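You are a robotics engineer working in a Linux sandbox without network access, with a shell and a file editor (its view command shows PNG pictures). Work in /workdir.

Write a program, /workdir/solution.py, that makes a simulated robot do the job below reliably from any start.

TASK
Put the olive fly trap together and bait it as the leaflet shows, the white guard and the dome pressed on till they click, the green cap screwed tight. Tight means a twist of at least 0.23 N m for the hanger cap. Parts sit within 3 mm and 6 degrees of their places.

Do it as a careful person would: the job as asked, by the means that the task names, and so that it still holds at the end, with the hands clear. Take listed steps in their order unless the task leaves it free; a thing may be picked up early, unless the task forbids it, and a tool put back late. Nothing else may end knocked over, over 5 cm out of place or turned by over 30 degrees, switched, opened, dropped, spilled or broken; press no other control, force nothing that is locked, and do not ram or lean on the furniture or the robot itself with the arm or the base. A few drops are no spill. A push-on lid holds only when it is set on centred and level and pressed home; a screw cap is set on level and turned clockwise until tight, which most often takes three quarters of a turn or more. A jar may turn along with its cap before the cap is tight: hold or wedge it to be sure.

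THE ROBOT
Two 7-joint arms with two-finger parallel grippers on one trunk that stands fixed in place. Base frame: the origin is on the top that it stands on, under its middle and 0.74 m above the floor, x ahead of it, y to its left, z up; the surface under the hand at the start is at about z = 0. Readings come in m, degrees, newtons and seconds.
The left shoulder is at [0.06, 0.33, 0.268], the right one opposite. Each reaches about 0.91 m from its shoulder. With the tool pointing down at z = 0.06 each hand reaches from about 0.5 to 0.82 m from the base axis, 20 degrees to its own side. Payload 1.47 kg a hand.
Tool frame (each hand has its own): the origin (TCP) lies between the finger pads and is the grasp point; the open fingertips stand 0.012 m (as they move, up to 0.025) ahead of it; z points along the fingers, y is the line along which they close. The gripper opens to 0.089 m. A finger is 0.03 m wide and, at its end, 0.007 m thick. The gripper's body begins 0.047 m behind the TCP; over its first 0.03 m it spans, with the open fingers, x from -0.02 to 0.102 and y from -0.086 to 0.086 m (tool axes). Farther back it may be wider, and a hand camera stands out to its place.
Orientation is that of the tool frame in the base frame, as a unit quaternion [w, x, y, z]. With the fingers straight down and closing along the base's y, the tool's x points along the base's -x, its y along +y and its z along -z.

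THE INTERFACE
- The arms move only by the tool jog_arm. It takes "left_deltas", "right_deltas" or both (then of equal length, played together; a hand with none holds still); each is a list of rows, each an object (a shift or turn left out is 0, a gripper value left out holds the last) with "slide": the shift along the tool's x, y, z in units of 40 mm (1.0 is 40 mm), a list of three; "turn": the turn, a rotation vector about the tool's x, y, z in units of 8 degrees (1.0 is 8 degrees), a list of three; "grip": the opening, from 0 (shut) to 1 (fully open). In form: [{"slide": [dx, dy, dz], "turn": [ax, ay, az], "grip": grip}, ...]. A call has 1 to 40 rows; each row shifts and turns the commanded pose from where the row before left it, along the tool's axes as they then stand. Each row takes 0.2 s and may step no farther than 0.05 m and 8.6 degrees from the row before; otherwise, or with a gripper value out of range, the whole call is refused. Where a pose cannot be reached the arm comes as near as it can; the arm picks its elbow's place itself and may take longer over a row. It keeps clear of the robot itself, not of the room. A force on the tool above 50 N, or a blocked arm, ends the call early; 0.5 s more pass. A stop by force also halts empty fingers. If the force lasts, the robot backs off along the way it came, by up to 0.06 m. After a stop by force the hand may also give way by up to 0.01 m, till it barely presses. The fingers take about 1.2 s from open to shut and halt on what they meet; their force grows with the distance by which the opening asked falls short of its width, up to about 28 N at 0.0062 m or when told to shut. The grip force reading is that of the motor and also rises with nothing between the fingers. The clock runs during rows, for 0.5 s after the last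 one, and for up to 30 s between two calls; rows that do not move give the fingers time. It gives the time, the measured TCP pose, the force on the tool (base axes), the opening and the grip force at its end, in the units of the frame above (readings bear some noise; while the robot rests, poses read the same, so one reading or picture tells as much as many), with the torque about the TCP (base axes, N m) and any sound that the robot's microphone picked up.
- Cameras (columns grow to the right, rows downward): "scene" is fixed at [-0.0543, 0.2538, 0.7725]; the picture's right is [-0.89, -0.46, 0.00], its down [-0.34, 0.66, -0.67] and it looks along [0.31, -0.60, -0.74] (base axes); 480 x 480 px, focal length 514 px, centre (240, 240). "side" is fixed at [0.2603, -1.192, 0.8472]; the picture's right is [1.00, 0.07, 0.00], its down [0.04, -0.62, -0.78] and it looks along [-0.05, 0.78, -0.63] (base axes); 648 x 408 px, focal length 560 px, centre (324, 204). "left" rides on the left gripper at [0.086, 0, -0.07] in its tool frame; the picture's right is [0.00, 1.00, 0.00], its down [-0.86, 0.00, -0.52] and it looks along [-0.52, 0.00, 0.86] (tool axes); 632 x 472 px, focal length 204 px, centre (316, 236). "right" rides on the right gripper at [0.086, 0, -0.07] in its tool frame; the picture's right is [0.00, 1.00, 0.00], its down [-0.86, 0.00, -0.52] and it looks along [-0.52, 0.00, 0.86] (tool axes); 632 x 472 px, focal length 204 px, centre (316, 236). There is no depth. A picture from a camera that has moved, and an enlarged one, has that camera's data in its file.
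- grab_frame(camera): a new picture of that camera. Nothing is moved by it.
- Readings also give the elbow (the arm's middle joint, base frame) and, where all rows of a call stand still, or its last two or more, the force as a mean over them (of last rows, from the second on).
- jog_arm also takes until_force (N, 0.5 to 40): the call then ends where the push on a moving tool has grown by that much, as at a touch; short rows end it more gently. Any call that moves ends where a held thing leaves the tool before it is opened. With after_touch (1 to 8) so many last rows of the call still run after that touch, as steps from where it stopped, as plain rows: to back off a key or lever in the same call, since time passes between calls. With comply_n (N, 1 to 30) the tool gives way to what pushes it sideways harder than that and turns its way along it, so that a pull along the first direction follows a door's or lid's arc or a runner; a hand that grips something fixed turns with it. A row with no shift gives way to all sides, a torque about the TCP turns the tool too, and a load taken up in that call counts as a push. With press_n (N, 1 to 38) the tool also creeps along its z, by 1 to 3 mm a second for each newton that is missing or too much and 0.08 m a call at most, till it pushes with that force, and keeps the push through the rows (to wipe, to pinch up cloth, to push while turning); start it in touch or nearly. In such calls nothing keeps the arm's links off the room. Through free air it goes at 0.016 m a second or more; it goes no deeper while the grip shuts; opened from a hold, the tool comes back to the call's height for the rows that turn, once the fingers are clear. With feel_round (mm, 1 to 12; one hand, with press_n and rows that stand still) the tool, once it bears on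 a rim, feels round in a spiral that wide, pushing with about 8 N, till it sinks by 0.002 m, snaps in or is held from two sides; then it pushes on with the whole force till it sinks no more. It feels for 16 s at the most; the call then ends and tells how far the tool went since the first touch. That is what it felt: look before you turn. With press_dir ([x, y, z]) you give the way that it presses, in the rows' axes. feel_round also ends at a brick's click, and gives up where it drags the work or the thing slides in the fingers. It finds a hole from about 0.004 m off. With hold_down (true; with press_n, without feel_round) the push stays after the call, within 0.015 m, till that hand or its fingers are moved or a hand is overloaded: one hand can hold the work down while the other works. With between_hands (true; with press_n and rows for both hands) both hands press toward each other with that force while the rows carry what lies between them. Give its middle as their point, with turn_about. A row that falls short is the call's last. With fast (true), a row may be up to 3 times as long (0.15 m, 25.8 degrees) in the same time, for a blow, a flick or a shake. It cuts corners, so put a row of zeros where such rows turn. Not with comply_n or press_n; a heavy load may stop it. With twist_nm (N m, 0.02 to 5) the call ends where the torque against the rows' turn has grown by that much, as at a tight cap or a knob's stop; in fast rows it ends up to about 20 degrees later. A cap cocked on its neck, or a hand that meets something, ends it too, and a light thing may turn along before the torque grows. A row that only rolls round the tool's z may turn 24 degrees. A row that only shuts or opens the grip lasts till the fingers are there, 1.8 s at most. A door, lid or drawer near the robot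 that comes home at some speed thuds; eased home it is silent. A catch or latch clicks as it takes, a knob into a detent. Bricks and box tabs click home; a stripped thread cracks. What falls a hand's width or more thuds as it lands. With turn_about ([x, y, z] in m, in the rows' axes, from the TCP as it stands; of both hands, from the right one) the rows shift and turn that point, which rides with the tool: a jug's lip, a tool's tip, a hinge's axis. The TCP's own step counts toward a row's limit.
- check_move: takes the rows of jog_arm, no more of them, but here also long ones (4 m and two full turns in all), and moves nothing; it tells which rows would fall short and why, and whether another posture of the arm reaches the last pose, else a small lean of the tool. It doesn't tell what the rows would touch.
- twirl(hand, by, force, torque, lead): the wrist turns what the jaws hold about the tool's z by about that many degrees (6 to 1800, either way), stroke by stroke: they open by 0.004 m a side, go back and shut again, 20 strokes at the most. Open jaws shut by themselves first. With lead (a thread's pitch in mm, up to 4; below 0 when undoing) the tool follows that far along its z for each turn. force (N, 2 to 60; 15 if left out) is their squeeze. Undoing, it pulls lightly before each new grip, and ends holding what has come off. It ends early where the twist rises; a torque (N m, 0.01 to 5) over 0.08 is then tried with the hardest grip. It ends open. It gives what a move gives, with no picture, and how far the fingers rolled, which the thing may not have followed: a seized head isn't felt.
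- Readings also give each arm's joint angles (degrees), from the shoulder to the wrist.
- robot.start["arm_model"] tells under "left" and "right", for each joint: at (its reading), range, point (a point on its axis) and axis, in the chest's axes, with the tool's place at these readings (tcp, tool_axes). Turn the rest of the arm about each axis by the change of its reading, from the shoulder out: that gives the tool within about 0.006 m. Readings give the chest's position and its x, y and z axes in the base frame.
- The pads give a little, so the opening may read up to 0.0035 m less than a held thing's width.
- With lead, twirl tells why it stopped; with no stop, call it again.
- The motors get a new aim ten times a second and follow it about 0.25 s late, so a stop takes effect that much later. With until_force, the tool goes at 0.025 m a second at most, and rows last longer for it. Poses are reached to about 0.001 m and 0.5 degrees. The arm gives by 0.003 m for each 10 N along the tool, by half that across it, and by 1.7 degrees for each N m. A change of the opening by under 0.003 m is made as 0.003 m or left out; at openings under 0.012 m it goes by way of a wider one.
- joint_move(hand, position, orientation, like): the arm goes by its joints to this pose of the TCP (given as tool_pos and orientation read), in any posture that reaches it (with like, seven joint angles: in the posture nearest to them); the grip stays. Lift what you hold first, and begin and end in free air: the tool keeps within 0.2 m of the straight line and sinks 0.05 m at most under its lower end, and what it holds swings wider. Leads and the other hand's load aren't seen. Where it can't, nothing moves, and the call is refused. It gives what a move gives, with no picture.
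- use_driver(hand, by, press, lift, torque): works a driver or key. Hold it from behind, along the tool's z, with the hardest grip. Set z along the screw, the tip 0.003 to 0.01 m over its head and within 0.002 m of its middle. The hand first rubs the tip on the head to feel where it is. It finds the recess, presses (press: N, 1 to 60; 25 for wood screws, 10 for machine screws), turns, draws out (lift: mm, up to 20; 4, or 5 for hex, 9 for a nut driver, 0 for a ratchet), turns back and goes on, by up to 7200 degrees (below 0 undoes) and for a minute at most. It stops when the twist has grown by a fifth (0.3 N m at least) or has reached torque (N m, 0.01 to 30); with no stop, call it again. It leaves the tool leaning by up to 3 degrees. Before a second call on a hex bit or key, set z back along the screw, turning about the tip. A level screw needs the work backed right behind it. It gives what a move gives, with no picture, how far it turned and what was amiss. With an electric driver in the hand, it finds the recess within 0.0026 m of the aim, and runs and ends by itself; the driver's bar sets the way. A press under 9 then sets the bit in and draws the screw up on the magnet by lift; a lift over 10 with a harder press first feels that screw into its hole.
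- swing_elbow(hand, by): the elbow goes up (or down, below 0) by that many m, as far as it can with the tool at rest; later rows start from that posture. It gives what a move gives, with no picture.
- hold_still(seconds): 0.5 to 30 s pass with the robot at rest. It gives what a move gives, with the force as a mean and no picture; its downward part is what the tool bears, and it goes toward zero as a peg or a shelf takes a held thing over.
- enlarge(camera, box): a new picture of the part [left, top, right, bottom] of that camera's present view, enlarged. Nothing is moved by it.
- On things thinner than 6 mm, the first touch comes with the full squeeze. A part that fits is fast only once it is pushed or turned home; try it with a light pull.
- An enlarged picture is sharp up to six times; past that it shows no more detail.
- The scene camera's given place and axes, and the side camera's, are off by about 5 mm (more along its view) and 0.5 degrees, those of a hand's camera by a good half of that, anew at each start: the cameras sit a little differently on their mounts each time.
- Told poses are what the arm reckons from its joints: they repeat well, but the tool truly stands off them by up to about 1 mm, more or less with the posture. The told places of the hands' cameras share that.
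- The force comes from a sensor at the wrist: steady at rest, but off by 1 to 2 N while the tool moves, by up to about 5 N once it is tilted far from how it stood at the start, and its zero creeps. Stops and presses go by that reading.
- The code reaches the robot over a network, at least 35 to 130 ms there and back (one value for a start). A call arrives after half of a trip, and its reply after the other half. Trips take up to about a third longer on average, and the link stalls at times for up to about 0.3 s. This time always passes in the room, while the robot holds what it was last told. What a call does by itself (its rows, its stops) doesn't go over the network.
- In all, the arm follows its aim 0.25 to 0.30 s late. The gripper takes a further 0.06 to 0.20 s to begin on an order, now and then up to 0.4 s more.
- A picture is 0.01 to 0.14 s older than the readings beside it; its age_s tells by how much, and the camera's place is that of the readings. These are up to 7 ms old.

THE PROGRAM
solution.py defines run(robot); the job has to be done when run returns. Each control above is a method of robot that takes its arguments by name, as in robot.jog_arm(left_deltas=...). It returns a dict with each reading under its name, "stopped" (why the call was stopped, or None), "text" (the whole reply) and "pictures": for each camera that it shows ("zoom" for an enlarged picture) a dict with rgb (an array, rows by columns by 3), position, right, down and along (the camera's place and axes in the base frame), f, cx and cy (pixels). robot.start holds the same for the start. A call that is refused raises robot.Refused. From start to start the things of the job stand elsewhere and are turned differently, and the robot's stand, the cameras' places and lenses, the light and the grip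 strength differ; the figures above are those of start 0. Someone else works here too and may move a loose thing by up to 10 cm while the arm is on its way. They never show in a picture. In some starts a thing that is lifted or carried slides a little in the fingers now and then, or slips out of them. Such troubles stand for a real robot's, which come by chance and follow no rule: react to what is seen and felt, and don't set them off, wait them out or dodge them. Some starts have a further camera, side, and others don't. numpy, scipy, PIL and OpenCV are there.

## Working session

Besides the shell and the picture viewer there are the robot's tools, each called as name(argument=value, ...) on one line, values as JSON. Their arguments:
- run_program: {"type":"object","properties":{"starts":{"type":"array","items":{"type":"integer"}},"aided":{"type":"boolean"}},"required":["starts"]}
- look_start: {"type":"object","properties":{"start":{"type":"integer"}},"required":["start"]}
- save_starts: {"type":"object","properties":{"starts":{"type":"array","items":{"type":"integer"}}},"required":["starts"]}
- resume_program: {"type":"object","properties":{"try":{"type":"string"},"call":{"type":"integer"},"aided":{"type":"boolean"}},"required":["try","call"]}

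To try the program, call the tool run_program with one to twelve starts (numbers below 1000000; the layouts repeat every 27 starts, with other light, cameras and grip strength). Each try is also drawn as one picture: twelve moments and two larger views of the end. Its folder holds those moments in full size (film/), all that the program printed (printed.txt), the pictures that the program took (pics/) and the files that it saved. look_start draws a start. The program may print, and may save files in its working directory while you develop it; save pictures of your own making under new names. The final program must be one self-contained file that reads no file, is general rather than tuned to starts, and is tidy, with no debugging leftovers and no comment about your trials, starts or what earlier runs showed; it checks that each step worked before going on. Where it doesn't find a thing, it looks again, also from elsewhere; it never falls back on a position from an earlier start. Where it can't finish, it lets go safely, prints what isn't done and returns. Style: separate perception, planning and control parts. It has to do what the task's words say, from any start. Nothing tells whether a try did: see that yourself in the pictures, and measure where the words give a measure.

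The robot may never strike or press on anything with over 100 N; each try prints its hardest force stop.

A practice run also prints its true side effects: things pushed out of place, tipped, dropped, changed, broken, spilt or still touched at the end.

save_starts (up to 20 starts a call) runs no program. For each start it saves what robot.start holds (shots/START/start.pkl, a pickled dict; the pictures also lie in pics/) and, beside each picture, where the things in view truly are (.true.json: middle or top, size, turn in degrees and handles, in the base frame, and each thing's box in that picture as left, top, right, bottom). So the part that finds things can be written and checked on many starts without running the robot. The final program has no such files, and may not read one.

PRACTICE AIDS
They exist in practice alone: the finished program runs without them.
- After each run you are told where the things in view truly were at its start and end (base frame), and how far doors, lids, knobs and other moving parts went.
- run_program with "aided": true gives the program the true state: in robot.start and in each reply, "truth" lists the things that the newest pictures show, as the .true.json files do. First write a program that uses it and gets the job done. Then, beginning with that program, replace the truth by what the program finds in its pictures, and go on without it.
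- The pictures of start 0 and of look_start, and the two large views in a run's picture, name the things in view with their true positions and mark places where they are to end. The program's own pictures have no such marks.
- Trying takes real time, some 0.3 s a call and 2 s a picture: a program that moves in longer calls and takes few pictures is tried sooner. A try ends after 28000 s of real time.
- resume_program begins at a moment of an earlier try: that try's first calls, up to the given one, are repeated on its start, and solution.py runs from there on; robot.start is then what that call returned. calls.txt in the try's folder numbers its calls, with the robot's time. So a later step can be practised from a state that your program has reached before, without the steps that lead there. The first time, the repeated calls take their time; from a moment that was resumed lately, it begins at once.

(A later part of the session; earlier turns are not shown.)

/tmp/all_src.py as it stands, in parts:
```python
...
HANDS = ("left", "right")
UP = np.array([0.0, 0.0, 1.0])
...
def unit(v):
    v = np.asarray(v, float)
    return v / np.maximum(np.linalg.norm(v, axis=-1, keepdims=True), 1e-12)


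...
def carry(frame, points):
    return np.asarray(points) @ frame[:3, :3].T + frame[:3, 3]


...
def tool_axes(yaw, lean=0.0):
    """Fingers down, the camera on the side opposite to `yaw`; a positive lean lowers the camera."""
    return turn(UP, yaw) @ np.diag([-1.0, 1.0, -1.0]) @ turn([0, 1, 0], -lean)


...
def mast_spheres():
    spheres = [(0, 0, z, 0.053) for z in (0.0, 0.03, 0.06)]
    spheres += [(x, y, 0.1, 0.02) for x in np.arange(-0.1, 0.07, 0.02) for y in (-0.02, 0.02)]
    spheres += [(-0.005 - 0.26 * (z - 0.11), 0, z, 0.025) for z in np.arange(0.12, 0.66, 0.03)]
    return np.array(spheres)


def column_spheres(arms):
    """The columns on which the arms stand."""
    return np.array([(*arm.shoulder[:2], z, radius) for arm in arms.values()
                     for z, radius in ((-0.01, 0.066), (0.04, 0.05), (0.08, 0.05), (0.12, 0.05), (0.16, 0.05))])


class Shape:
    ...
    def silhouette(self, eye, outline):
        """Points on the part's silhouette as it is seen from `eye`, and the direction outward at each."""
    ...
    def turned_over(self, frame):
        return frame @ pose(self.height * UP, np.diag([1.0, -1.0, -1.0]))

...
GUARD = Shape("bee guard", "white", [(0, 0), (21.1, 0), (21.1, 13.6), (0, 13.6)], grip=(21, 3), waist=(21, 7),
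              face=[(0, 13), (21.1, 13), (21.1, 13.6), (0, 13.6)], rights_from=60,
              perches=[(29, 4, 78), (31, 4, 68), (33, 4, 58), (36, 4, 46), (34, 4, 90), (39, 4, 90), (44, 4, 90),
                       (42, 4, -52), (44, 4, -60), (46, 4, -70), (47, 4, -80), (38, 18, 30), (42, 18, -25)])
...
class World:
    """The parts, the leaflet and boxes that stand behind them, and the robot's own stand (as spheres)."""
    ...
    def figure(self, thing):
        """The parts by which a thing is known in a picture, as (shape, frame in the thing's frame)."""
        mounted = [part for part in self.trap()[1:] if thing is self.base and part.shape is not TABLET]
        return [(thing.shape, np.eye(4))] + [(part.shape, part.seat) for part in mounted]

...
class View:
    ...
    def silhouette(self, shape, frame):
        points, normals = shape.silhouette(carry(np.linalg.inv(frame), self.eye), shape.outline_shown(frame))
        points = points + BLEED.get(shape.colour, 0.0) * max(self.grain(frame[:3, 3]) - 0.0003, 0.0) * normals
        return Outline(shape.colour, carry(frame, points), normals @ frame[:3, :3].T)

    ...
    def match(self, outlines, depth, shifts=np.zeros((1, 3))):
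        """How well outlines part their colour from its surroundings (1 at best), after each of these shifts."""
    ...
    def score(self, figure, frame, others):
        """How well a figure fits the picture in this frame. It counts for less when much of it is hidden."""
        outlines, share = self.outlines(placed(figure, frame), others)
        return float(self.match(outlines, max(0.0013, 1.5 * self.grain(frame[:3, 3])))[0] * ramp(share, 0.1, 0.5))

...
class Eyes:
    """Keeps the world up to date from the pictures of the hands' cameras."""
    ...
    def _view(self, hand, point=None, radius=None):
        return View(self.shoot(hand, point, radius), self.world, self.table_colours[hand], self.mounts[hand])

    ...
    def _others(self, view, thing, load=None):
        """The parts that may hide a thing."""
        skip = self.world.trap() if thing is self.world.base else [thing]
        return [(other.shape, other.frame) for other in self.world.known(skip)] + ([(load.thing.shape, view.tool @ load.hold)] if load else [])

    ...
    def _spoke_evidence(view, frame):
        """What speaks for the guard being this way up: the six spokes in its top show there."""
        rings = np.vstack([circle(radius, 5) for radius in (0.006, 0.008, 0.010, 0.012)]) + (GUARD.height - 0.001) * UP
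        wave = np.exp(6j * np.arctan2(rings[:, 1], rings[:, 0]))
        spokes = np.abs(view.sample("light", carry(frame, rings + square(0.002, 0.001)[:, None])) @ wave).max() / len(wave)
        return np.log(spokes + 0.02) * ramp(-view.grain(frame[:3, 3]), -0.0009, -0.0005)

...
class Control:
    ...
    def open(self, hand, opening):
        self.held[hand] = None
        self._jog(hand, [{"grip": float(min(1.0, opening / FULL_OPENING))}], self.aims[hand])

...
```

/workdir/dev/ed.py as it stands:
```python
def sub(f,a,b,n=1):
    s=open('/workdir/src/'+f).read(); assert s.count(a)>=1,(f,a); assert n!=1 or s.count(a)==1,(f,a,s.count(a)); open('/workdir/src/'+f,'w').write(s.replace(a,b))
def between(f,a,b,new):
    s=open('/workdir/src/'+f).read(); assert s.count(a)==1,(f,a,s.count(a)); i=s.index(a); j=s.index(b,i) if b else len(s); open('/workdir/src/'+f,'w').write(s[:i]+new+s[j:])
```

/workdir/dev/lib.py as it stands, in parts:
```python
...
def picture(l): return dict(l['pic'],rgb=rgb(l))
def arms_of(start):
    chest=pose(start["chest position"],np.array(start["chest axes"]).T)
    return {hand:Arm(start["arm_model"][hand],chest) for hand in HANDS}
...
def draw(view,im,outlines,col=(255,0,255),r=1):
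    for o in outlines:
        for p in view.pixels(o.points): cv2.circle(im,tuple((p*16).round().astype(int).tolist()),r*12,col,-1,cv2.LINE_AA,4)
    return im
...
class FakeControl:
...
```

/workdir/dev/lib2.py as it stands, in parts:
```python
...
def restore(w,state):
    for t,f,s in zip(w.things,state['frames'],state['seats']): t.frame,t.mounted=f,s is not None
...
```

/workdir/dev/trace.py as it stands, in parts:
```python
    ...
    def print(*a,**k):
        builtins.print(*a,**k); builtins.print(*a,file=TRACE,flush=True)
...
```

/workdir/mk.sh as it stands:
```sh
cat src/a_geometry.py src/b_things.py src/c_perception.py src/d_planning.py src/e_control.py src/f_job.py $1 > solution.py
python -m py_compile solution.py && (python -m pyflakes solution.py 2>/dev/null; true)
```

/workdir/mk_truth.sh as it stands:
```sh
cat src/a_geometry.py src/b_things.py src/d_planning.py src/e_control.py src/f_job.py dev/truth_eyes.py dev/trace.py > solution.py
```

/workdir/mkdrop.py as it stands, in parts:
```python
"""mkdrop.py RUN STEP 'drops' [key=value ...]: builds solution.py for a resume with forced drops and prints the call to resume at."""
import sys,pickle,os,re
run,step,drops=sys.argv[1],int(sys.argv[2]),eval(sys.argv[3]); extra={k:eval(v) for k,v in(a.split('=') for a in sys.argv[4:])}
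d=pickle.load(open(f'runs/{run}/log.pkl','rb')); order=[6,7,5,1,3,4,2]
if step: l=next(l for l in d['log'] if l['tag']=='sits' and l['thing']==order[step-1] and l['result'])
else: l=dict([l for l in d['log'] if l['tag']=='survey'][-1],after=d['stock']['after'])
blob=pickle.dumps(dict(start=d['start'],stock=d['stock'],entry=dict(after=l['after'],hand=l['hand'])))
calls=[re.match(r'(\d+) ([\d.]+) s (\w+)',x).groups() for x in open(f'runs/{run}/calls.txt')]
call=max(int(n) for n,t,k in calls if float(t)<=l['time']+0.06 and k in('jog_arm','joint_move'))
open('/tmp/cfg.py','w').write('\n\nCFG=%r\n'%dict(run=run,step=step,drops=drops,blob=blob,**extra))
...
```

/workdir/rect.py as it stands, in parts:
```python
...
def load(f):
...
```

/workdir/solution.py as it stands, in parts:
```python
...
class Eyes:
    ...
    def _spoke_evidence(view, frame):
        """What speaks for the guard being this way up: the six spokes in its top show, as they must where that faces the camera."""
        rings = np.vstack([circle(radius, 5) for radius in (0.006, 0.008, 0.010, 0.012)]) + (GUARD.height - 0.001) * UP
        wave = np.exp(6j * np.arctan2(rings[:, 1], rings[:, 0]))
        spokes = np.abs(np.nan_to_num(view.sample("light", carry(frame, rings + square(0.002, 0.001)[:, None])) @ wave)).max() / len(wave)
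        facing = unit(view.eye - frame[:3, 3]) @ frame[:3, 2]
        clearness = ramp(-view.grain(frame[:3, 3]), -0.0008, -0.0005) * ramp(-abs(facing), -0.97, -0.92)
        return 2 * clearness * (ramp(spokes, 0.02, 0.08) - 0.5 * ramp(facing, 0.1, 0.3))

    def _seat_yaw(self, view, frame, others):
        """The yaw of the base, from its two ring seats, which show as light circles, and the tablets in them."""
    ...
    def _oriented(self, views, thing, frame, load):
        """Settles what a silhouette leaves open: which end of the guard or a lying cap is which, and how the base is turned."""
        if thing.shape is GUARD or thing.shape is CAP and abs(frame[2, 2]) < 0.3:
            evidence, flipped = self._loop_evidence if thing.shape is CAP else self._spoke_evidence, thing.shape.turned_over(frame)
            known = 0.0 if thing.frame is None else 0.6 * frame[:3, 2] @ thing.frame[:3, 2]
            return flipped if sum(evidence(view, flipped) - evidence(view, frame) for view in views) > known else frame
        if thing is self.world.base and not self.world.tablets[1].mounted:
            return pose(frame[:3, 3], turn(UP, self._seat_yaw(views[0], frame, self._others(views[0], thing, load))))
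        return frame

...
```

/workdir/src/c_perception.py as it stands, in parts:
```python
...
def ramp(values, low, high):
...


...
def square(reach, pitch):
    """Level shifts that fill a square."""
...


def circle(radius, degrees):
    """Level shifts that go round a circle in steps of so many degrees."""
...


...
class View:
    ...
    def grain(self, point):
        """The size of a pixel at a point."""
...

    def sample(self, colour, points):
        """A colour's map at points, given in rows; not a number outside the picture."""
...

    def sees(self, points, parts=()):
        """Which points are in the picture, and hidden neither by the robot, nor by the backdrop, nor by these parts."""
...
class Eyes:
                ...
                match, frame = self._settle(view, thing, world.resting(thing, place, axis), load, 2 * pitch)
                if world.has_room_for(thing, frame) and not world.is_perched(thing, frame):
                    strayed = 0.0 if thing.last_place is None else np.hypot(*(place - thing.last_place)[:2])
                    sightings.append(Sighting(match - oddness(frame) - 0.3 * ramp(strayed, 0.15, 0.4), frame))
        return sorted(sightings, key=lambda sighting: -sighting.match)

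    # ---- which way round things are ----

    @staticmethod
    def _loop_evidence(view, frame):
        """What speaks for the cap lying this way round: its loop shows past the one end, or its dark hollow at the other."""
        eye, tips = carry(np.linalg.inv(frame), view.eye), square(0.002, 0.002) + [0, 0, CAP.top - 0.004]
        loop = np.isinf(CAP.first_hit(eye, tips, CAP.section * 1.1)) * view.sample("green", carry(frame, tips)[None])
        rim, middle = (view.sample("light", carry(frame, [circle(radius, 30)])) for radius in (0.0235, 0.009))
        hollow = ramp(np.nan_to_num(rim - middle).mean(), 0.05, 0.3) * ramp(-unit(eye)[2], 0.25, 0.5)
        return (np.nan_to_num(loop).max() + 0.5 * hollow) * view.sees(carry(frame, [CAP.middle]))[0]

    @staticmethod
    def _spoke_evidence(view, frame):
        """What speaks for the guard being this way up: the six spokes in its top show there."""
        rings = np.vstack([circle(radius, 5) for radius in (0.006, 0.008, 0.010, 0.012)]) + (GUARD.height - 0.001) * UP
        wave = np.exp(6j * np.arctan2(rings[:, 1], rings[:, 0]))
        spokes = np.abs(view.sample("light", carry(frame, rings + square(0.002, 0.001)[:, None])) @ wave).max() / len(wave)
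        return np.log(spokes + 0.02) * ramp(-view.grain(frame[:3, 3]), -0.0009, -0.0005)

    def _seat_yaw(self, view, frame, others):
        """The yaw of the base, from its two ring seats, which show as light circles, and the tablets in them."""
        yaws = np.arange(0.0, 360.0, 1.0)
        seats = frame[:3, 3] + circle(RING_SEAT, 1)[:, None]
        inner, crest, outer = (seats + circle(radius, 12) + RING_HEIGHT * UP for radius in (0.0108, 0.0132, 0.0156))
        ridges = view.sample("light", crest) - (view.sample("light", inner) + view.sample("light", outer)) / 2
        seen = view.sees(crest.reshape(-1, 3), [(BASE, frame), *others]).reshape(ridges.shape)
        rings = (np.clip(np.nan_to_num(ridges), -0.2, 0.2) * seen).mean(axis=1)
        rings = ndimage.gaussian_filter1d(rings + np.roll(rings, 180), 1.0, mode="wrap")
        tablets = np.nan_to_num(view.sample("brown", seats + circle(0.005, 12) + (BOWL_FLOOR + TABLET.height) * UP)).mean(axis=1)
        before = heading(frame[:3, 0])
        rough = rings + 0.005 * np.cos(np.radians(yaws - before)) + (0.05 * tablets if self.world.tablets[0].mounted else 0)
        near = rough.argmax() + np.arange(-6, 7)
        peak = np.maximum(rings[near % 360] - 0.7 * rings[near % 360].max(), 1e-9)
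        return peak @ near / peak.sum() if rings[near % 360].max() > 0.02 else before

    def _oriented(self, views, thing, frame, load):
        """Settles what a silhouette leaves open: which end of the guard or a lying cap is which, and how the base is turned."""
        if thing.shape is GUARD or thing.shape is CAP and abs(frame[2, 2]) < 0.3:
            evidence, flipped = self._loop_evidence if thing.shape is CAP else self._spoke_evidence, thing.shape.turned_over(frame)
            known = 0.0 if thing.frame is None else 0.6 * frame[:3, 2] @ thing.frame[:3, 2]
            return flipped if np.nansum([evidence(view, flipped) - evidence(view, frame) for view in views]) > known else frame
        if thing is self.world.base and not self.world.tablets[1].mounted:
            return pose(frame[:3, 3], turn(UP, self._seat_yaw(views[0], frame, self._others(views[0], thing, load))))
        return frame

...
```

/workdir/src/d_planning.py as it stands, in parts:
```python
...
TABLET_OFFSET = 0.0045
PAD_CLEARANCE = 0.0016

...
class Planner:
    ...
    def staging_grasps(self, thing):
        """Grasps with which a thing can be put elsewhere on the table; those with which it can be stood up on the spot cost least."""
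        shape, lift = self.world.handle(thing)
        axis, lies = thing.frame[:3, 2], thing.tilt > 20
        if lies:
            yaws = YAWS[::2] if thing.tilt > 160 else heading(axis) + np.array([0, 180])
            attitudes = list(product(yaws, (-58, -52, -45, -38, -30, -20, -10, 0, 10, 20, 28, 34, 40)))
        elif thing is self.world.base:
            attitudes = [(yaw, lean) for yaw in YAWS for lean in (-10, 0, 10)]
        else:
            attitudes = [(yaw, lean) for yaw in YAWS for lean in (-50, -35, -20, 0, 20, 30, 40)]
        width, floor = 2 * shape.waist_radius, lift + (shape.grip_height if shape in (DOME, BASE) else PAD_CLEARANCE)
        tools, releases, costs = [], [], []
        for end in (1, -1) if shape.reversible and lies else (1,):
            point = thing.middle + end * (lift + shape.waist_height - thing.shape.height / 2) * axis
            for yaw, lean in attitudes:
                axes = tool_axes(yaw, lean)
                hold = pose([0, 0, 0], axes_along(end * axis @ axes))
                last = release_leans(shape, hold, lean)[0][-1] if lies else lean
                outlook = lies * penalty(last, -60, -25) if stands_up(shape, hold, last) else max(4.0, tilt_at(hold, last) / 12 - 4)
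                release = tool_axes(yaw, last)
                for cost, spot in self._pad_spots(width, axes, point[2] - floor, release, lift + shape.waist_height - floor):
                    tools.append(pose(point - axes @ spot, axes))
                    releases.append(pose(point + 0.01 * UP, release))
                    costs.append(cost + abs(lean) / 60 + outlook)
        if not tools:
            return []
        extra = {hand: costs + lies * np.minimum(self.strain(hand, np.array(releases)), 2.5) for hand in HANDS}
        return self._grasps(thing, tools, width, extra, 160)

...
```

View /workdir/v/a.png

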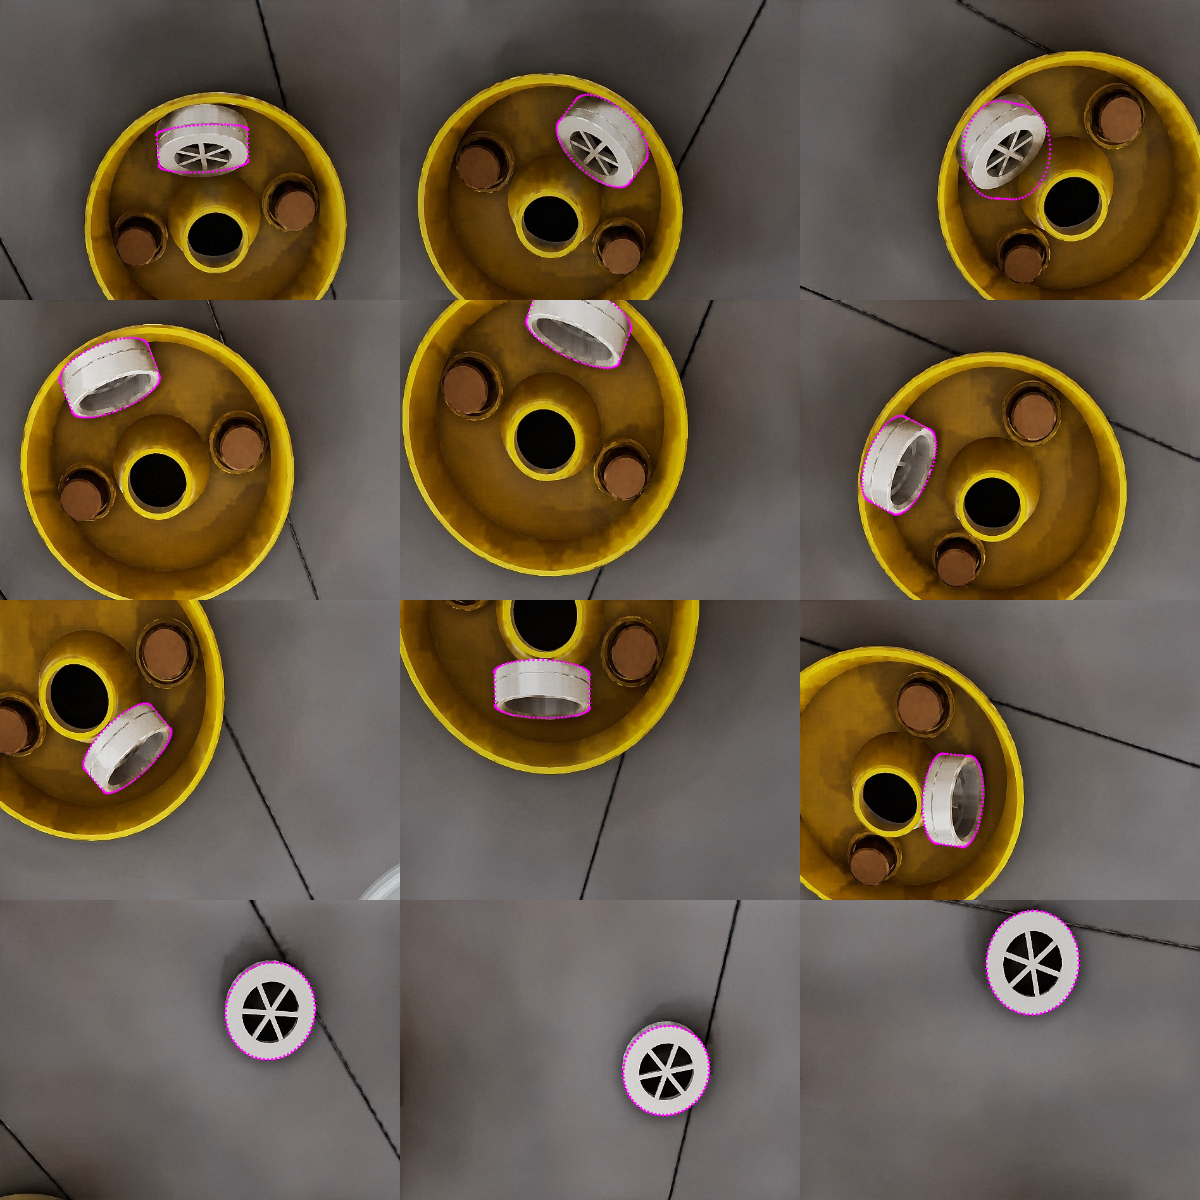

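```bash
cd /workdir && cat > /tmp/e.py <<'EOF'
exec(open('dev/ed.py').read())
between('c_perception.py','''        """What speaks for the guard being this way up''','    def _seat_yaw','''        """What speaks for the guard being this way up: the six spokes in its top show, as they must where that faces the camera."""
        rings = np.vstack([circle(radius, 5) for radius in (0.006, 0.008, 0.010, 0.012)]) + (GUARD.height - 0.001) * UP
        wave = np.exp(6j * np.arctan2(rings[:, 1], rings[:, 0]))
        spokes = np.abs(view.sample("light", carry(frame, rings + square(0.002, 0.001)[:, None])) @ wave).max() / len(wave)
        facing = max(unit(view.eye - carry(frame, GUARD.middle)) @ frame[:3, 2], 0.1)
        clearness = ramp(-view.grain(frame[:3, 3]), -0.0009, -0.0005) * ramp(facing, 0.1, 0.25)
        return np.nan_to_num(clearness * (2 * ramp(spokes / facing, 0.2, 0.5) - 1))

''')
sub('c_perception.py','np.nansum([evidence(view, flipped) - evidence(view, frame) for view in views]) > known','sum(evidence(view, flipped) - evidence(view, frame) for view in views) > known')
EOF
python /tmp/e.py; python u2.py | awk '{d=$8-$7; if (d>-0.6 || $7=="nan" || $8=="nan") print}'; python u1.py 03{5..8}_start32 | awk 'NR%2==0' | cut -c1-120;  python mkdrop.py 029_start32 2 '[(25,80),(35,260),(45,100),(30,10),(12,90),(60,270)]'
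```

```text
0.50 face 0.69  0.667 0.151  ev 0.00 0.00 028_start12 20 sits
0.56 face 0.78  0.763 0.139  ev 0.00 0.00 028_start12 14 sits
0.57 face 0.59  0.000 0.127  ev 0.00 0.00 029_start30 15 sits
0.63 face 0.69  0.000 0.162  ev 0.00 0.00 029_start30 21 sits
0.69 face 0.51  0.233 0.060  ev 0.43 0.00 028_start13 17 sits
0.72 face 0.49  0.390 0.056  ev 0.46 0.00 029_start40 15 sits
0.72 face 0.62  0.515 0.155  ev 0.45 0.00 028_start13 23 sits
0.74 face 0.61  0.459 0.142  ev 0.41 0.00 028_start2 11 sits
0.75 face 0.62  0.384 0.129  ev 0.39 0.00 028_start4 13 sits
0.75 face 0.60  0.474 0.169  ev 0.38 0.00 029_start28 23 sits
0.75 face 0.60  0.469 0.145  ev 0.38 0.00 029_start40 28 sits
0.75 face 0.52  0.289 0.040  ev 0.37 0.00 029_start38 7 watch
0.76 face 0.62  0.233 0.126  ev 0.08 0.00 029_start37 19 sits
035_start32 4 1.0s [0.53 0.52 0.52 0.48] err [-0.3 -1.8 -0.2] tilt 90/53 h -106 [-0.47  0.  ] base shown 0.73 match 1.00
035_start32 6 0.9s [0.52 0.52 0.51 0.47] err [-0.1 -0.1  0.6] tilt 55/53 h -108 [1. 0.] base shown 0.71 match 1.00
035_start32 8 1.2s [0.55 0.53 0.51 0.48] err [-2.8 -4.  -1.5] tilt 137/53 h -83 [-1.  0.] base shown 0.66 match 1.00
036_start32 4 1.2s [0.81 0.8  0.8  0.8 ] err [ 0.3 -0.8 -1.5] tilt 112/111 h 90 [-1. -0.] base shown 0.87 match 1.00
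036_start32 6 1.3s [0.82 0.82 0.82 0.82] err [ 0.4 -0.6  0. ] tilt 111/111 h 89 [-1.  0.] base shown 0.79 match 1.00
036_start32 8 1.3s [0.78 0.77 0.76 0.76] err [-0.3 -0.3 -1.7] tilt 111/111 h 89 [-1. -0.] base shown 0.77 match 1.00
037_start32 4 1.1s [0.78 0.77 0.77 0.77] err [-0.1 -0.2 -0.7] tilt 111/111 h 106 [-1. -0.] base shown 0.45 match 0.87
037_start32 6 1.2s [0.72 0.71 0.71 0.69] err [ 0.4 -0.2  0. ] tilt 110/111 h 106 [-0.92 -0.  ] base shown 0.47 match 0.9
037_start32 8 1.1s [0.65 0.65 0.64 0.64] err [-0.1  0.2 -0.1] tilt 110/111 h 105 [-1. -0.] base shown 0.52 match 1.00
038_start32 4 1.0s [0.94 0.94 0.22 0.22] err [ 0.2 -0.1 -0.2] tilt 0/0 h 0 [1. 0.] base shown 0.00 match 0.00
038_start32 6 0.9s [0.94 0.94 0.22 0.22] err [ 0.3 -0.2 -0.2] tilt 0/0 h 0 [1. 0.] base shown 0.00 match 0.00
038_start32 8 1.0s [0.94 0.94 0.25 0.25] err [ 0.1  0.1 -0.2] tilt 0/0 h 0 [1. 0.] base shown 0.00 match 0.00
029_start32 call 71
```

resume_program(try="029_start32", call=71, aided=true)

```text
start 32: the program ran to its end; ended at 648 s after 460 calls; force stops 0; side effects: none; picture: runs/041_start32/film.png
truly, at the start (base frame, m): fly trap base middle [0.189, 0.013, 0.021], turned 173.0 degrees; bait tablet middle [0.179, 0.145, 0.01], turned 30.0 degrees; bait tablet middle [0.419, 0.224, 0.01], turned -7.0 degrees; lure cage middle [0.229, 0.317, 0.024], turned 8.0 degrees; scent lure middle [0.308, 0.187, 0.026], turned -68.0 degrees; bee guard middle [0.381, 0.064, 0.007], turned 107.0 degrees; trap dome middle [0.295, -0.208, 0.054], turned 154.0 degrees; hanger cap middle [0.258, -0.379, 0.025], turned -148.0 degrees; fly trap leaflet middle [0.598, -0.001, 0.133], turned -94.0 degrees; left harvest box middle [0.59, 0.44, 0.038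], turned -92.0 degrees; right harvest box middle [0.59, -0.44, 0.038], turned -88.0 degrees
truly, at the end (base frame, m): 
bee guard: it slipped out of the fingers
=== FORCED DROP bee guard 35 260 time 152.1
bee guard: it slipped out of the fingers
=== FORCED DROP bee guard 45 100 time 212.3
bee guard: it slipped out of the fingers
bee guard: it is not where it was
bee guard: it is not where it was
bee guard: it is not where it was
bee guard: it is not where it was
bee guard: it is not where it was
bee guard: it is not where it was
bee guard: it is not where it was
bee guard: it is not where it was
bee guard: it is not where it was
bee guard: it is not where it was
bee guard: it is not where it was
bee guard: it is not where it was
Stopped: bee guard did not work out. Not done: bee guard.
real 496 cpu 49 pictures 75
```

```bash
cd /workdir && cat > u3.py <<'EOF'
import sys,pickle,re
run,name=sys.argv[1:3]; d=pickle.load(open(f'runs/{run}/log.pkl','rb'))
for l in open(f'runs/{run}/trace.txt'):
    l=l.rstrip()
    if m:=re.match(r' +#(\d+) (\w+)',l):
        if l.endswith(('glance  -> False','-> same')) or m[2]=='refine': continue
        t=[x for x in d['truth'].get(int(m[1])) or [] if name in x['name']]
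        print(re.sub(' +',' ',l)[:130],'| T',*[([round(v*1000) for v in x['centre']],x.get('tilt')) for x in t])
    elif l[0]!=' ' or 'CANNOT' in l: print(l[:150])
    elif re.search(r'shut<pick|open<let_go',l): print(re.sub(' +',' ',l)[:80])
EOF
python u3.py 041_start32 guard | head -60
```

```text
 #1 watch bee guard -> False bee guard [-0.3, 0.7, 0.0] turn 0 | T ([381, 64, 7], 0)
 124.8 r shut<pick<take_something p[380.3, 64.5, 27.0] y-165 l -0 w42.4 F[-0.2, 
bee guard: it slipped out of the fingers
 #4 watch bee guard -> False bee guard [0.1, 0.0, 0.0] turn 0 | T ([313, 61, 7], 0)
 #3 glance -> True bee guard at [313.0, 60.0, 7.0] tilt 0 h 0 | T ([313, 61, 7], 0)
 #6 watch bee guard -> False bee guard [-0.6, 0.2, 0.0] turn 0 | T ([313, 61, 7], 0)
 147.8 r shut<pick<take_something p[312.0, 59.7, 27.3] y-150 l -0 w41.6 F[-0.3, 
=== FORCED DROP bee guard 35 260 time 152.1
bee guard: it slipped out of the fingers
 #9 watch bee guard -> False bee guard [-0.2, -0.5, 0.0] turn 3 | T ([180, -20, 25], 51)
 #8 glance -> True bee guard at [180.0, -18.0, 26.0] tilt 65 h -109 | T ([180, -20, 25], 51)
 #11 watch bee guard -> False bee guard [0.7, 2.7, -0.6] turn 2 | T ([180, -20, 25], 51)
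 182.3 r shut<pick<take_something p[183.8, -7.0, 42.8] y-110 l 15 w41.6 F[0.1, -
 192.1 r open<let_go<release p[375.0, 84.6, 28.1] y-110 l 40 w54.0 F[0.3, -0.2, 
   CANNOT right [0.39  0.126 0.082] [-110.   40.] right hand would fall short: row 4 (row 4: the arm is stretched; short by 0.016 m and 0.0 degrees; n
 #14 glance -> False bee guard [-4.1, -11.9, 0.0] turn 0 | T ([367, 63, 7], 0)
 #15 watch bee guard -> False bee guard [-0.5, 0.1, 0.0] turn 0 | T ([367, 63, 7], 0)
 209.1 r shut<pick<take_something p[365.7, 62.9, 27.3] y-150 l 0 w42.1 F[0.2, 0.
=== FORCED DROP bee guard 45 100 time 212.3
bee guard: it slipped out of the fingers
 #18 watch bee guard -> False bee guard [0.1, 1.0, 0.0] turn 1 | T ([186, 46, 25], 90)
 #17 glance -> True bee guard at [186.0, 44.0, 25.0] tilt 101 h 100 | T ([186, 46, 25], 90)
 #20 watch bee guard -> True bee guard [-0.9, 1.1, 0.0] turn 156 | T ([186, 46, 25], 90)
bee guard: it is not where it was
 #22 watch bee guard -> True bee guard [-0.3, 0.7, 0.4] turn 163 | T ([186, 46, 25], 90)
bee guard: it is not where it was
 #24 watch bee guard -> True bee guard [0.7, 0.4, 0.0] turn 179 | T ([186, 46, 25], 90)
bee guard: it is not where it was
 #26 watch bee guard -> True bee guard [-0.5, -0.0, -0.2] turn 180 | T ([186, 46, 25], 90)
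bee guard: it is not where it was
 #28 watch bee guard -> False bee guard [-0.5, 0.0, 0.0] turn 1 | T ([186, 46, 25], 90)
 303.3 l shut<pick<take_something p[185.8, 42.9, 48.0] y-260 l -0 w41.6 F[0.3, 0
 312.2 l open<let_go<release p[372.7, 83.3, 36.1] y-260 l 40 w54.0 F[-0.2, 0.4, 
 #31 glance -> False bee guard [0.8, -6.4, 0.0] turn 0 | T ([371, 89, 7], 180)
 #32 watch bee guard -> True bee guard [-0.3, 0.0, 0.0] turn 180 | T ([371, 89, 7], 180)
bee guard: it is not where it was
 #34 watch bee guard -> False bee guard [-0.4, 0.2, 0.0] turn 0 | T ([371, 89, 7], 180)
 353.1 l shut<pick<take_something p[364.7, 91.3, 27.4] y-210 l 10 w42.1 F[0.5, -
 361.4 l open<let_go<release p[370.7, -15.1, 27.2] y-270 l 10 w54.3 F[0.1, -0.1,
 #37 glance -> False bee guard [-7.2, 7.2, 0.0] turn 2 | T ([372, -21, 7], 180)
 #38 watch base -> False base [-0.6, -1.0, 0.0] turn 0 | T ([372, -21, 7], 180)
 382.3 r shut<pick<take_something p[184.2, 7.7, 61.3] y-120 l 10 w32.7 F[0.1, -0
 389.1 r open<let_go<release p[247.3, 64.9, 61.1] y-120 l 10 w46.7 F[0.3, 0.1, 0
 #41 glance -> False dome [0.8, -3.0, 0.0] turn 0 | T ([372, -21, 7], 180)
 #42 watch bee guard -> True bee guard [8.4, -7.4, -14.3] turn 171 | T ([372, -21, 7], 180)
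bee guard: it is not where it was
 #44 watch bee guard -> False bee guard [-1.4, 0.3, 0.0] turn 0 | T ([372, -21, 7], 180)
 420.9 l shut<pick<take_something p[367.1, -16.3, 28.2] y-240 l 10 w42.4 F[0.2, 
 429.2 l open<let_go<release p[157.4, -75.5, 28.0] y-240 l 10 w54.3 F[0.1, 0.0, 
 #48 watch bee guard -> True bee guard [-2.5, -2.0, -14.3] turn 104 | T ([161, -81, 7], 180)
bee guard: it is not where it was
 #49 glance -> False bee guard [3.3, 0.8, 0.0] turn 0 | T ([161, -81, 7], 180)
 #50 watch bee guard -> True bee guard [-0.6, 0.7, 0.0] turn 180 | T ([161, -81, 7], 180)
bee guard: it is not where it was
 #52 watch bee guard -> False bee guard [0.5, -0.3, 0.0] turn 0 | T ([161, -81, 7], 180)
 473.5 r shut<pick<take_something p[158.2, -82.3, 29.7] y-150 l 20 w42.4 F[0.7, 
 481.0 r open<let_go<release p[279.0, -81.9, 29.8] y-120 l 20 w54.3 F[0.4, 0.0, 
 #56 watch bee guard -> True bee guard [0.9, 0.4, -14.3] turn 107 | T ([281, -78, 7], 180)
bee guard: it is not where it was
 #58 watch bee guard -> False bee guard [-1.5, 0.8, 0.0] turn 0 | T ([281, -78, 7], 180)
```

```bash
cd /workdir && cat > u4.py <<'EOF'
exec(open('/workdir/dev/lib2.py').read())
def setup3(run):
    d=load(run); arms=arms_of(d['start']); c=FakeControl(); c.l=d['log'][0]; w=World(np.vstack([mast_spheres(),column_spheres(arms)]))
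    class R(FakeRobot):
        def __init__(s,c,d): s.c=c; s.start={'pictures':{h:picture(d['log'][0]) for h in HANDS}}
    e=Eyes(R(c,d),c,arms,w); S=d['stock']; e.table_colours,e.mounts,w.leaflet_front,w.box_front=S['colours'],S['mounts'],S['leaflet'],S['boxes']
    return d,c,w,e,arms
if __name__=='__main__' and sys.argv[0]=='u4.py':
  d,c,w,e,arms=setup3(sys.argv[1]); th=w.things[int(sys.argv[2])]; ims=[]
  for i in map(int,sys.argv[3:]):
    l=c.l=d['log'][i]; restore(w,l.get('after',l)); v=e._view(l['hand']); f=th.frame
    if f is not None: print(i,'tilt %.0f'%th.tilt,'facing %.2f'%(unit(v.eye-th.middle)@f[:3,2]),np.round([e._spoke_evidence(v,f),e._spoke_evidence(v,GUARD.turned_over(f))],2),'match %.2f'%v.score(w.figure(th),f,e._others(v,th)))
    ims.append(cv2.resize(draw(v,rgb(l).copy(),[v.silhouette(th.shape,f)] if f is not None else [],r=2),(400,300)))
  while len(ims)%3: ims.append(ims[0]*0)
  cv2.imwrite('v/a.png',np.vstack([np.hstack(ims[i:i+3]) for i in range(0,len(ims),3)])[...,::-1])
EOF
python u4.py 041_start32 5 18 20 22 24 28 32
```

```text
18 tilt 101 facing 0.02 [-0. -0.] match 0.74
20 tilt 123 facing -0.98 [ 0. -1.] match 0.68
22 tilt 90 facing -0.74 [ 0. -1.] match 0.82
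24 tilt 90 facing -0.57 [ 0. -1.] match 0.48
28 tilt 90 facing -0.57 [ 0.   -0.82] match 0.70
32 tilt 180 facing -0.82 [ 0. -1.] match 1.00
```

View /workdir/v/a.png

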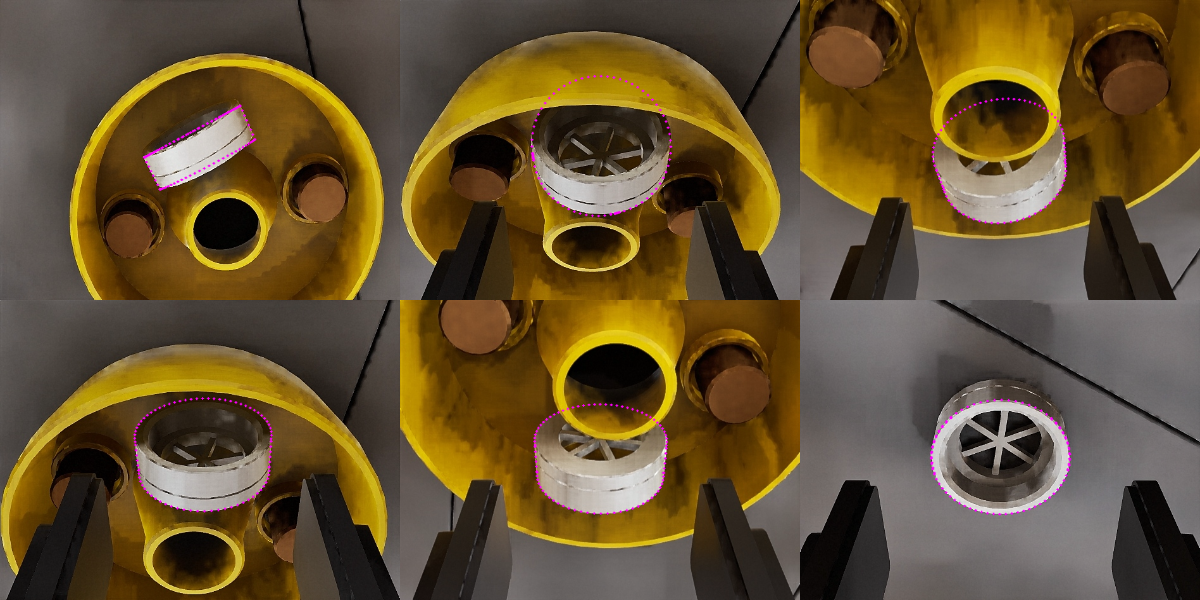

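```bash
cd /workdir && cat > /tmp/e.py <<'EOF'
exec(open('dev/ed.py').read())
between('c_perception.py','''    @staticmethod
    def _spoke_evidence''','    def _seat_yaw','''    def _spoke_evidence(self, view, frame):
        """What speaks for the guard turning its top to the camera: the six spokes show better at this end than at the far one."""
        rings = np.vstack([circle(radius, 5) for radius in (0.006, 0.008, 0.010, 0.012)]) + (GUARD.height - 0.001) * UP
        wave = np.exp(6j * np.arctan2(rings[:, 1], rings[:, 0])) / len(rings)
        near, far = (np.abs(view.sample("light", carry(end, rings + square(0.002, 0.001)[:, None])) @ wave).max()
                     for end in (frame, GUARD.turned_over(frame)))
        facing = unit(view.eye - carry(frame, GUARD.middle)) @ frame[:3, 2]
        shown = view.sees(carry(frame, rings), self._others(view, self.world.guard)).mean()
        clearness = ramp(-view.grain(frame[:3, 3]), -0.0009, -0.0005) * ramp(facing, 0.1, 0.25) * ramp(shown, 0.8, 1.0)
        return np.nan_to_num(1.5 * clearness * np.log((near + 0.001) / (far + 0.05)))

''')
sub('c_perception.py','known = 0.0 if thing.frame is None else','known = 0.3 * frame[2, 2] if thing.frame is None else')
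sub('d_planning.py','''            for yaw, lean in attitudes:
                axes = tool_axes(yaw, lean)
                hold =''','''            point[2] = max(point[2], LOWEST_GRIP)
            for yaw, lean in attitudes:
                axes = tool_axes(yaw, lean)
                hold =''')
sub('d_planning.py','PAD_CLEARANCE = 0.0016','PAD_CLEARANCE, LOWEST_GRIP = 0.0016, 0.008')
EOF
python /tmp/e.py; python u4.py 041_start32 5 18 20 22 24 28 32; python u2.py | awk '{d=$8-$7; if (d>0 || $7=="nan" || $8=="nan") print}'; python u1.py 03{5..8}_start32 | awk 'NR%2==0' | cut -c1-110;  python mkdrop.py 029_start32 2 '[(25,80),(35,260),(45,100),(30,10),(12,90),(60,270)]'
```

```text
18 tilt 101 facing 0.02 [-0. -0.] match 0.74
20 tilt 123 facing -0.98 [-0.   -1.24] match 0.68
22 tilt 90 facing -0.74 [-0. -0.] match 0.82
24 tilt 90 facing -0.57 [ 0.  -2.2] match 0.48
28 tilt 90 facing -0.57 [-0.  0.] match 0.70
32 tilt 180 facing -0.82 [ 0.   -2.02] match 1.00
0.30 face 1.00  0.569 0.558  ev -0.10 -0.00 029_start33 25 watch
035_start32 4 0.9s [0.53 0.52 0.52 0.48] err [-0.3 -1.8 -0.2] tilt 90/53 h -106 [-2.21  0.  ] base shown 0.73 
035_start32 6 0.8s [0.52 0.52 0.51 0.47] err [-0.1 -0.1  0.6] tilt 55/53 h -108 [ 1.89 -0.  ] base shown 0.71 
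035_start32 8 1.1s [0.55 0.53 0.51 0.48] err [-2.8 -4.  -1.5] tilt 137/53 h -83 [-0.43 -0.  ] base shown 0.66 
036_start32 4 1.1s [0.81 0.8  0.8  0.8 ] err [ 0.3 -0.8 -1.5] tilt 112/111 h 90 [-0.99 -0.  ] base shown 0.87 
036_start32 6 1.1s [0.82 0.82 0.82 0.82] err [ 0.4 -0.6  0. ] tilt 69/111 h -91 [0. 0.] base shown 0.79 match 
036_start32 8 1.1s [0.78 0.77 0.76 0.76] err [-0.3 -0.3 -1.7] tilt 111/111 h 89 [-0.98 -0.  ] base shown 0.77 
037_start32 4 1.1s [0.78 0.77 0.77 0.77] err [-0.1 -0.2 -0.7] tilt 111/111 h 106 [-0.79 -0.  ] base shown 0.45
037_start32 6 1.1s [0.72 0.71 0.71 0.69] err [ 0.4 -0.2  0. ] tilt 110/111 h 106 [-2.01 -0.  ] base shown 0.47
037_start32 8 1.1s [0.65 0.65 0.64 0.64] err [-0.1  0.2 -0.1] tilt 110/111 h 105 [-0.77 -0.  ] base shown 0.52
038_start32 4 0.9s [0.94 0.94 0.22 0.22] err [ 0.2 -0.1 -0.2] tilt 0/0 h 0 [-0.1 -0. ] base shown 0.00 match 0
038_start32 6 0.9s [0.94 0.94 0.22 0.22] err [ 0.3 -0.2 -0.2] tilt 0/0 h 0 [-0.07 -0.  ] base shown 0.00 match
038_start32 8 0.9s [0.94 0.94 0.25 0.25] err [ 0.1  0.1 -0.2] tilt 0/0 h 0 [-0.07 -0.  ] base shown 0.00 match
029_start32 call 71
```

resume_program(try="029_start32", call=71, aided=true)

```text
start 32: the program ran to its end; ended at 699 s after 497 calls; force stops 0; side effects: none; picture: runs/042_start32/film.png
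truly, at the start (base frame, m): fly trap base middle [0.189, 0.013, 0.021], turned 173.0 degrees; bait tablet middle [0.179, 0.145, 0.01], turned 30.0 degrees; bait tablet middle [0.419, 0.224, 0.01], turned -7.0 degrees; lure cage middle [0.229, 0.317, 0.024], turned 8.0 degrees; scent lure middle [0.308, 0.187, 0.026], turned -68.0 degrees; bee guard middle [0.381, 0.064, 0.007], turned 107.0 degrees; trap dome middle [0.295, -0.208, 0.054], turned 154.0 degrees; hanger cap middle [0.258, -0.379, 0.025], turned -148.0 degrees; fly trap leaflet middle [0.598, -0.001, 0.133], turned -94.0 degrees; left harvest box middle [0.59, 0.44, 0.038], turned -92.0 degrees; right harvest box middle [0.59, -0.44, 0.038], turned -88.0 degrees
truly, at the end (base frame, m): fly trap base middle [0.189, 0.019, 0.021], turned 173.0 degrees; bait tablet middle [0.148, 0.023, 0.014], turned 8.0 degrees; bait tablet middle [0.229, 0.013, 0.014], turned -105.0 degrees; lure cage middle [0.229, 0.317, 0.024], turned 8.0 degrees; scent lure middle [0.308, 0.187, 0.026], turned -68.0 degrees; bee guard middle [0.189, 0.019, 0.04], turned -48.0 degrees; trap dome middle [0.295, -0.208, 0.054], turned 154.0 degrees; hanger cap middle [0.258, -0.379, 0.025], turned -148.0 degrees
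=== FORCED DROP bee guard 25 80 time 130.2
bee guard: it slipped out of the fingers
=== FORCED DROP bee guard 35 260 time 189.5
bee guard: it slipped out of the fingers
bee guard: things are not where they were
=== FORCED DROP bee guard 45 100 time 261.2
bee guard: it slipped out of the fingers
bee guard: things are not where they were
=== FORCED DROP bee guard 30 10 time 320.1
bee guard: it slipped out of the fingers
=== FORCED DROP bee guard 12 90 time 379.9
bee guard: it slipped out of the fingers
bee guard: things are not where they were
bee guard: it is not where it was
=== FORCED DROP bee guard 60 270 time 521.6
bee guard: it slipped out of the fingers
bee guard: it is not where it was
bee guard: it is not where it was
The trap is put together and baited.
real 573 cpu 48 pictures 88
```

```bash
cd /workdir && python u3.py 042_start32 guard | grep -v -- '-> False' | cut -c1-130; python mkdrop.py 029_start32 1 '[(0,0),(20,80),(35,260),(41,172),(12,90),(20,0)]'
```

```text
 125.5 r shut<pick<take_something p[379.8, 64.2, 27.1] y-165 l -0 w42.4 F[0.1, 0
=== FORCED DROP bee guard 25 80 time 130.2
bee guard: it slipped out of the fingers
 #4 watch bee guard -> True bee guard [-0.6, -3.3, -0.3] turn 167 | T ([193, 59, 26], 111)
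 #3 glance -> True bee guard at [193.0, 58.0, 25.0] tilt 111 h 82 | T ([193, 59, 26], 111)
 157.3 r shut<pick<take_something p[190.9, 42.0, 43.5] y -98 l -0 w41.6 F[-0.3, 
 #8 hold bee guard -> CHANGED [5.7, -0.0, -5.7] lean 0 | T ([399, 251, 44], 56)
 166.6 r open<let_go<release p[408.1, 228.1, 26.5] y -68 l-55 w53.7 F[0.0, 0.6, 
 184.8 r shut<pick<take_something p[409.6, 234.8, 27.1] y-180 l 0 w42.4 F[-0.4, 
=== FORCED DROP bee guard 35 260 time 189.5
bee guard: it slipped out of the fingers
 #12 glance -> True bee guard at [176.0, -33.0, 26.0] tilt 80 h -99 | T ([176, -30, 25], 90)
 221.3 l shut<pick<take_something p[178.1, -13.7, 43.7] y 80 l 0 w42.4 F[0.1, -0
 #17 hold bee guard -> CHANGED [-5.9, -0.0, 5.1] lean -0 | T ([372, -78, 35], 68)
 230.3 l open<let_go<release p[385.8, -61.8, 33.2] y 50 l-22 w54.0 F[0.7, -0.4, 
 #18 glance -> True dome [-0.5, -2.1, 0.0] turn 0; bee guard [13.5, 24.1, 0.0] turn 52 | T ([390, -49, 7], 0)
bee guard: things are not where they were
 257.7 r shut<pick<take_something p[390.6, -48.8, 27.3] y-165 l 0 w42.1 F[-0.1, 
=== FORCED DROP bee guard 45 100 time 261.2
bee guard: it slipped out of the fingers
 #23 glance -> True bee guard at [172.0, 40.0, 26.0] tilt 82 h -68 | T ([171, 43, 25], 90)
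 288.3 r shut<pick<take_something p[170.6, 43.8, 47.7] y -69 l 15 w41.6 F[0.0, -
 297.4 r open<let_go<release p[371.9, 111.6, 41.2] y -99 l 38 w54.0 F[0.3, -0.2,
   CANNOT right [0.378 0.154 0.096] [-99.  38.] right hand would fall short: row 3, 4 (row 3: the arm is stretched; short by 0.004
 #29 glance -> True bee guard [-0.7, 17.8, 0.0] turn 79 | T ([370, 124, 7], 0)
bee guard: things are not where they were
 316.9 r shut<pick<take_something p[370.1, 123.7, 27.0] y-165 l 0 w42.4 F[0.0, 0
=== FORCED DROP bee guard 30 10 time 320.1
bee guard: it slipped out of the fingers
 #35 watch bee guard -> True bee guard [-1.5, -3.5, -0.7] turn 169 | T ([203, 56, 26], 114)
 #34 glance -> True bee guard at [204.0, 56.0, 25.0] tilt 113 h 68 | T ([203, 56, 26], 114)
 346.9 r shut<pick<take_something p[196.8, 47.4, 46.6] y-119 l 15 w42.4 F[0.1, -
 356.5 r open<let_go<release p[411.9, 200.8, 28.2] y -59 l-39 w54.0 F[0.2, 0.5, 
 374.8 r shut<pick<take_something p[407.1, 202.2, 26.4] y-180 l -0 w42.1 F[0.1, 
=== FORCED DROP bee guard 12 90 time 379.9
bee guard: it slipped out of the fingers
 #44 watch bee guard -> True bee guard [0.2, -0.1, -0.0] turn 180 | T ([186, 60, 26], 118)
 #43 glance -> True bee guard at [187.0, 60.0, 24.0] tilt 118 h 90 | T ([186, 60, 26], 118)
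 408.5 r shut<pick<take_something p[186.3, 42.8, 41.8] y -90 l -0 w42.1 F[0.4, 0
 418.0 r open<let_go<release p[352.6, 321.1, 25.6] y -60 l-58 w53.7 F[0.6, 0.4, 
 #49 glance -> True bee guard [-20.2, 37.7, 0.0] turn 30 | T ([324, 373, 7], 180)
bee guard: things are not where they were
 #52 watch bee guard -> True bee guard [-0.2, -1.3, 0.0] turn 180 | T ([324, 373, 7], 180)
bee guard: it is not where it was
 458.3 l shut<pick<take_something p[320.6, 377.0, 28.9] y-240 l-45 w41.6 F[-0.5,
 466.8 l open<let_go<release p[350.8, 351.3, 29.2] y-240 l 40 w54.0 F[0.4, 0.5, 
 484.4 l shut<pick<take_something p[338.5, 373.3, 38.7] y-239 l 10 w41.6 F[0.1, 
 491.5 l open<let_go<release p[342.7, 276.0, 40.3] y-239 l 40 w54.0 F[0.3, 0.4, 
 516.9 r shut<pick<take_something p[350.8, 261.9, 26.8] y-150 l 0 w42.4 F[0.1, 0
=== FORCED DROP bee guard 60 270 time 521.6
bee guard: it slipped out of the fingers
 #64 glance -> True bee guard at [190.0, -90.0, 7.0] tilt 0 h 0 | T
 #67 watch bee guard -> True bee guard [-0.8, 0.7, 0.0] turn 180 | T
bee guard: it is not where it was
 562.0 l shut<pick<take_something p[188.8, -81.6, 29.0] y 90 l 10 w42.1 F[-0.3, 
 570.2 l open<let_go<release p[340.0, -12.6, 28.9] y 90 l 10 w54.3 F[0.1, 0.2, -
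 #73 watch bee guard -> True bee guard [1.7, -1.4, -14.3] turn 105 | T ([341, -21, 7], 180)
bee guard: it is not where it was
 611.4 l shut<pick<take_something p[342.9, -15.7, 29.5] y 60 l-45 w42.1 F[0.8, 0
 620.2 l open<let_go<release p[350.9, -40.8, 29.6] y-240 l 40 w54.0 F[0.6, 0.4, 
 636.6 l shut<pick<take_something p[337.9, -15.1, 37.7] y-239 l 0 w41.6 F[0.5, 0
 644.2 l open<let_go<release p[371.6, -52.7, 39.4] y-239 l 40 w53.7 F[0.5, 0.5, 
   CANNOT left [ 0.395 -0.091  0.2  ] [-239.   40.] left hand would fall short: row 5, 6 (row 5: the arm is stretched; short by 0.
   CANNOT left [ 0.394 -0.092  0.25 ] [-239.   40.] left hand would fall short: row 2, 4, 5, 6 (row 2: the arm is stretched; short
   CANNOT left [ 0.394 -0.092  0.199] [-239.   40.] left hand would fall short: row 2, 3 (row 2: the arm is stretched; short by 0.
 667.1 r shut<pick<take_something p[374.6, -58.7, 26.3] y-165 l 0 w42.1 F[0.2, 0
 680.9 r open<let_go<mount p[187.7, 16.0, 60.7] y-120 l 0 w54.0 F[0.2, 0.2, -0.4
 #87 sits bee guard -> True base [1.0, 2.6, 0.0] turn 0 | T ([189, 19, 40], 0)
The trap is put together and baited.
real 573 cpu 48 pictures 88
029_start32 call 47
```

resume_program(try="029_start32", call=47, aided=true)

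```text
start 32: the program ran to its end; ended at 628 s after 466 calls; force stops 0; side effects: none; picture: runs/043_start32/film.png
truly, at the start (base frame, m): fly trap base middle [0.189, 0.013, 0.021], turned 173.0 degrees; bait tablet middle [0.179, 0.145, 0.01], turned 30.0 degrees; bait tablet middle [0.419, 0.224, 0.01], turned -7.0 degrees; lure cage middle [0.229, 0.317, 0.024], turned 8.0 degrees; scent lure middle [0.308, 0.187, 0.026], turned -68.0 degrees; bee guard middle [0.381, 0.064, 0.007], turned 107.0 degrees; trap dome middle [0.295, -0.208, 0.054], turned 154.0 degrees; hanger cap middle [0.258, -0.379, 0.025], turned -148.0 degrees; fly trap leaflet middle [0.598, -0.001, 0.133], turned -94.0 degrees; left harvest box middle [0.59, 0.44, 0.038], turned -92.0 degrees; right harvest box middle [0.59, -0.44, 0.038], turned -88.0 degrees
truly, at the end (base frame, m): fly trap base middle [0.22, 0.101, 0.021], turned 173.0 degrees; bait tablet middle [0.21, 0.136, 0.014], turned -19.0 degrees; bait tablet middle [0.261, 0.097, 0.014], turned -105.0 degrees; lure cage middle [0.229, 0.317, 0.024], turned 8.0 degrees; scent lure middle [0.308, 0.187, 0.026], turned -68.0 degrees; bee guard middle [0.381, 0.064, 0.007], turned 107.0 degrees; trap dome middle [0.295, -0.208, 0.054], turned 154.0 degrees; hanger cap middle [0.258, -0.379, 0.025], turned -148.0 degrees
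=== FORCED DROP tablet 0 0 time 100.2
tablet: it slipped out of the fingers
tablet: it is not where it was
tablet: it is not where it was
=== FORCED DROP tablet 20 80 time 186.5
tablet: it slipped out of the fingers
tablet: it is not where it was
=== FORCED DROP tablet 35 260 time 312.7
tablet: it slipped out of the fingers
=== FORCED DROP tablet 41 172 time 362.2
tablet: it slipped out of the fingers
=== FORCED DROP tablet 12 90 time 450.8
tablet: it slipped out of the fingers
tablet: the fingers did not close on it as they should
tablet: the fingers did not close on it as they should
tablet: the fingers did not close on it as they should
tablet: the arm fell short
tablet: the fingers did not close on it as they should
tablet: the fingers did not close on it as they should
tablet: the arm fell short
tablet: the fingers did not close on it as they should
tablet: the fingers did not close on it as they should
Stopped: tablet did not work out. Not done: tablet.
real 466 cpu 28 pictures 79
```

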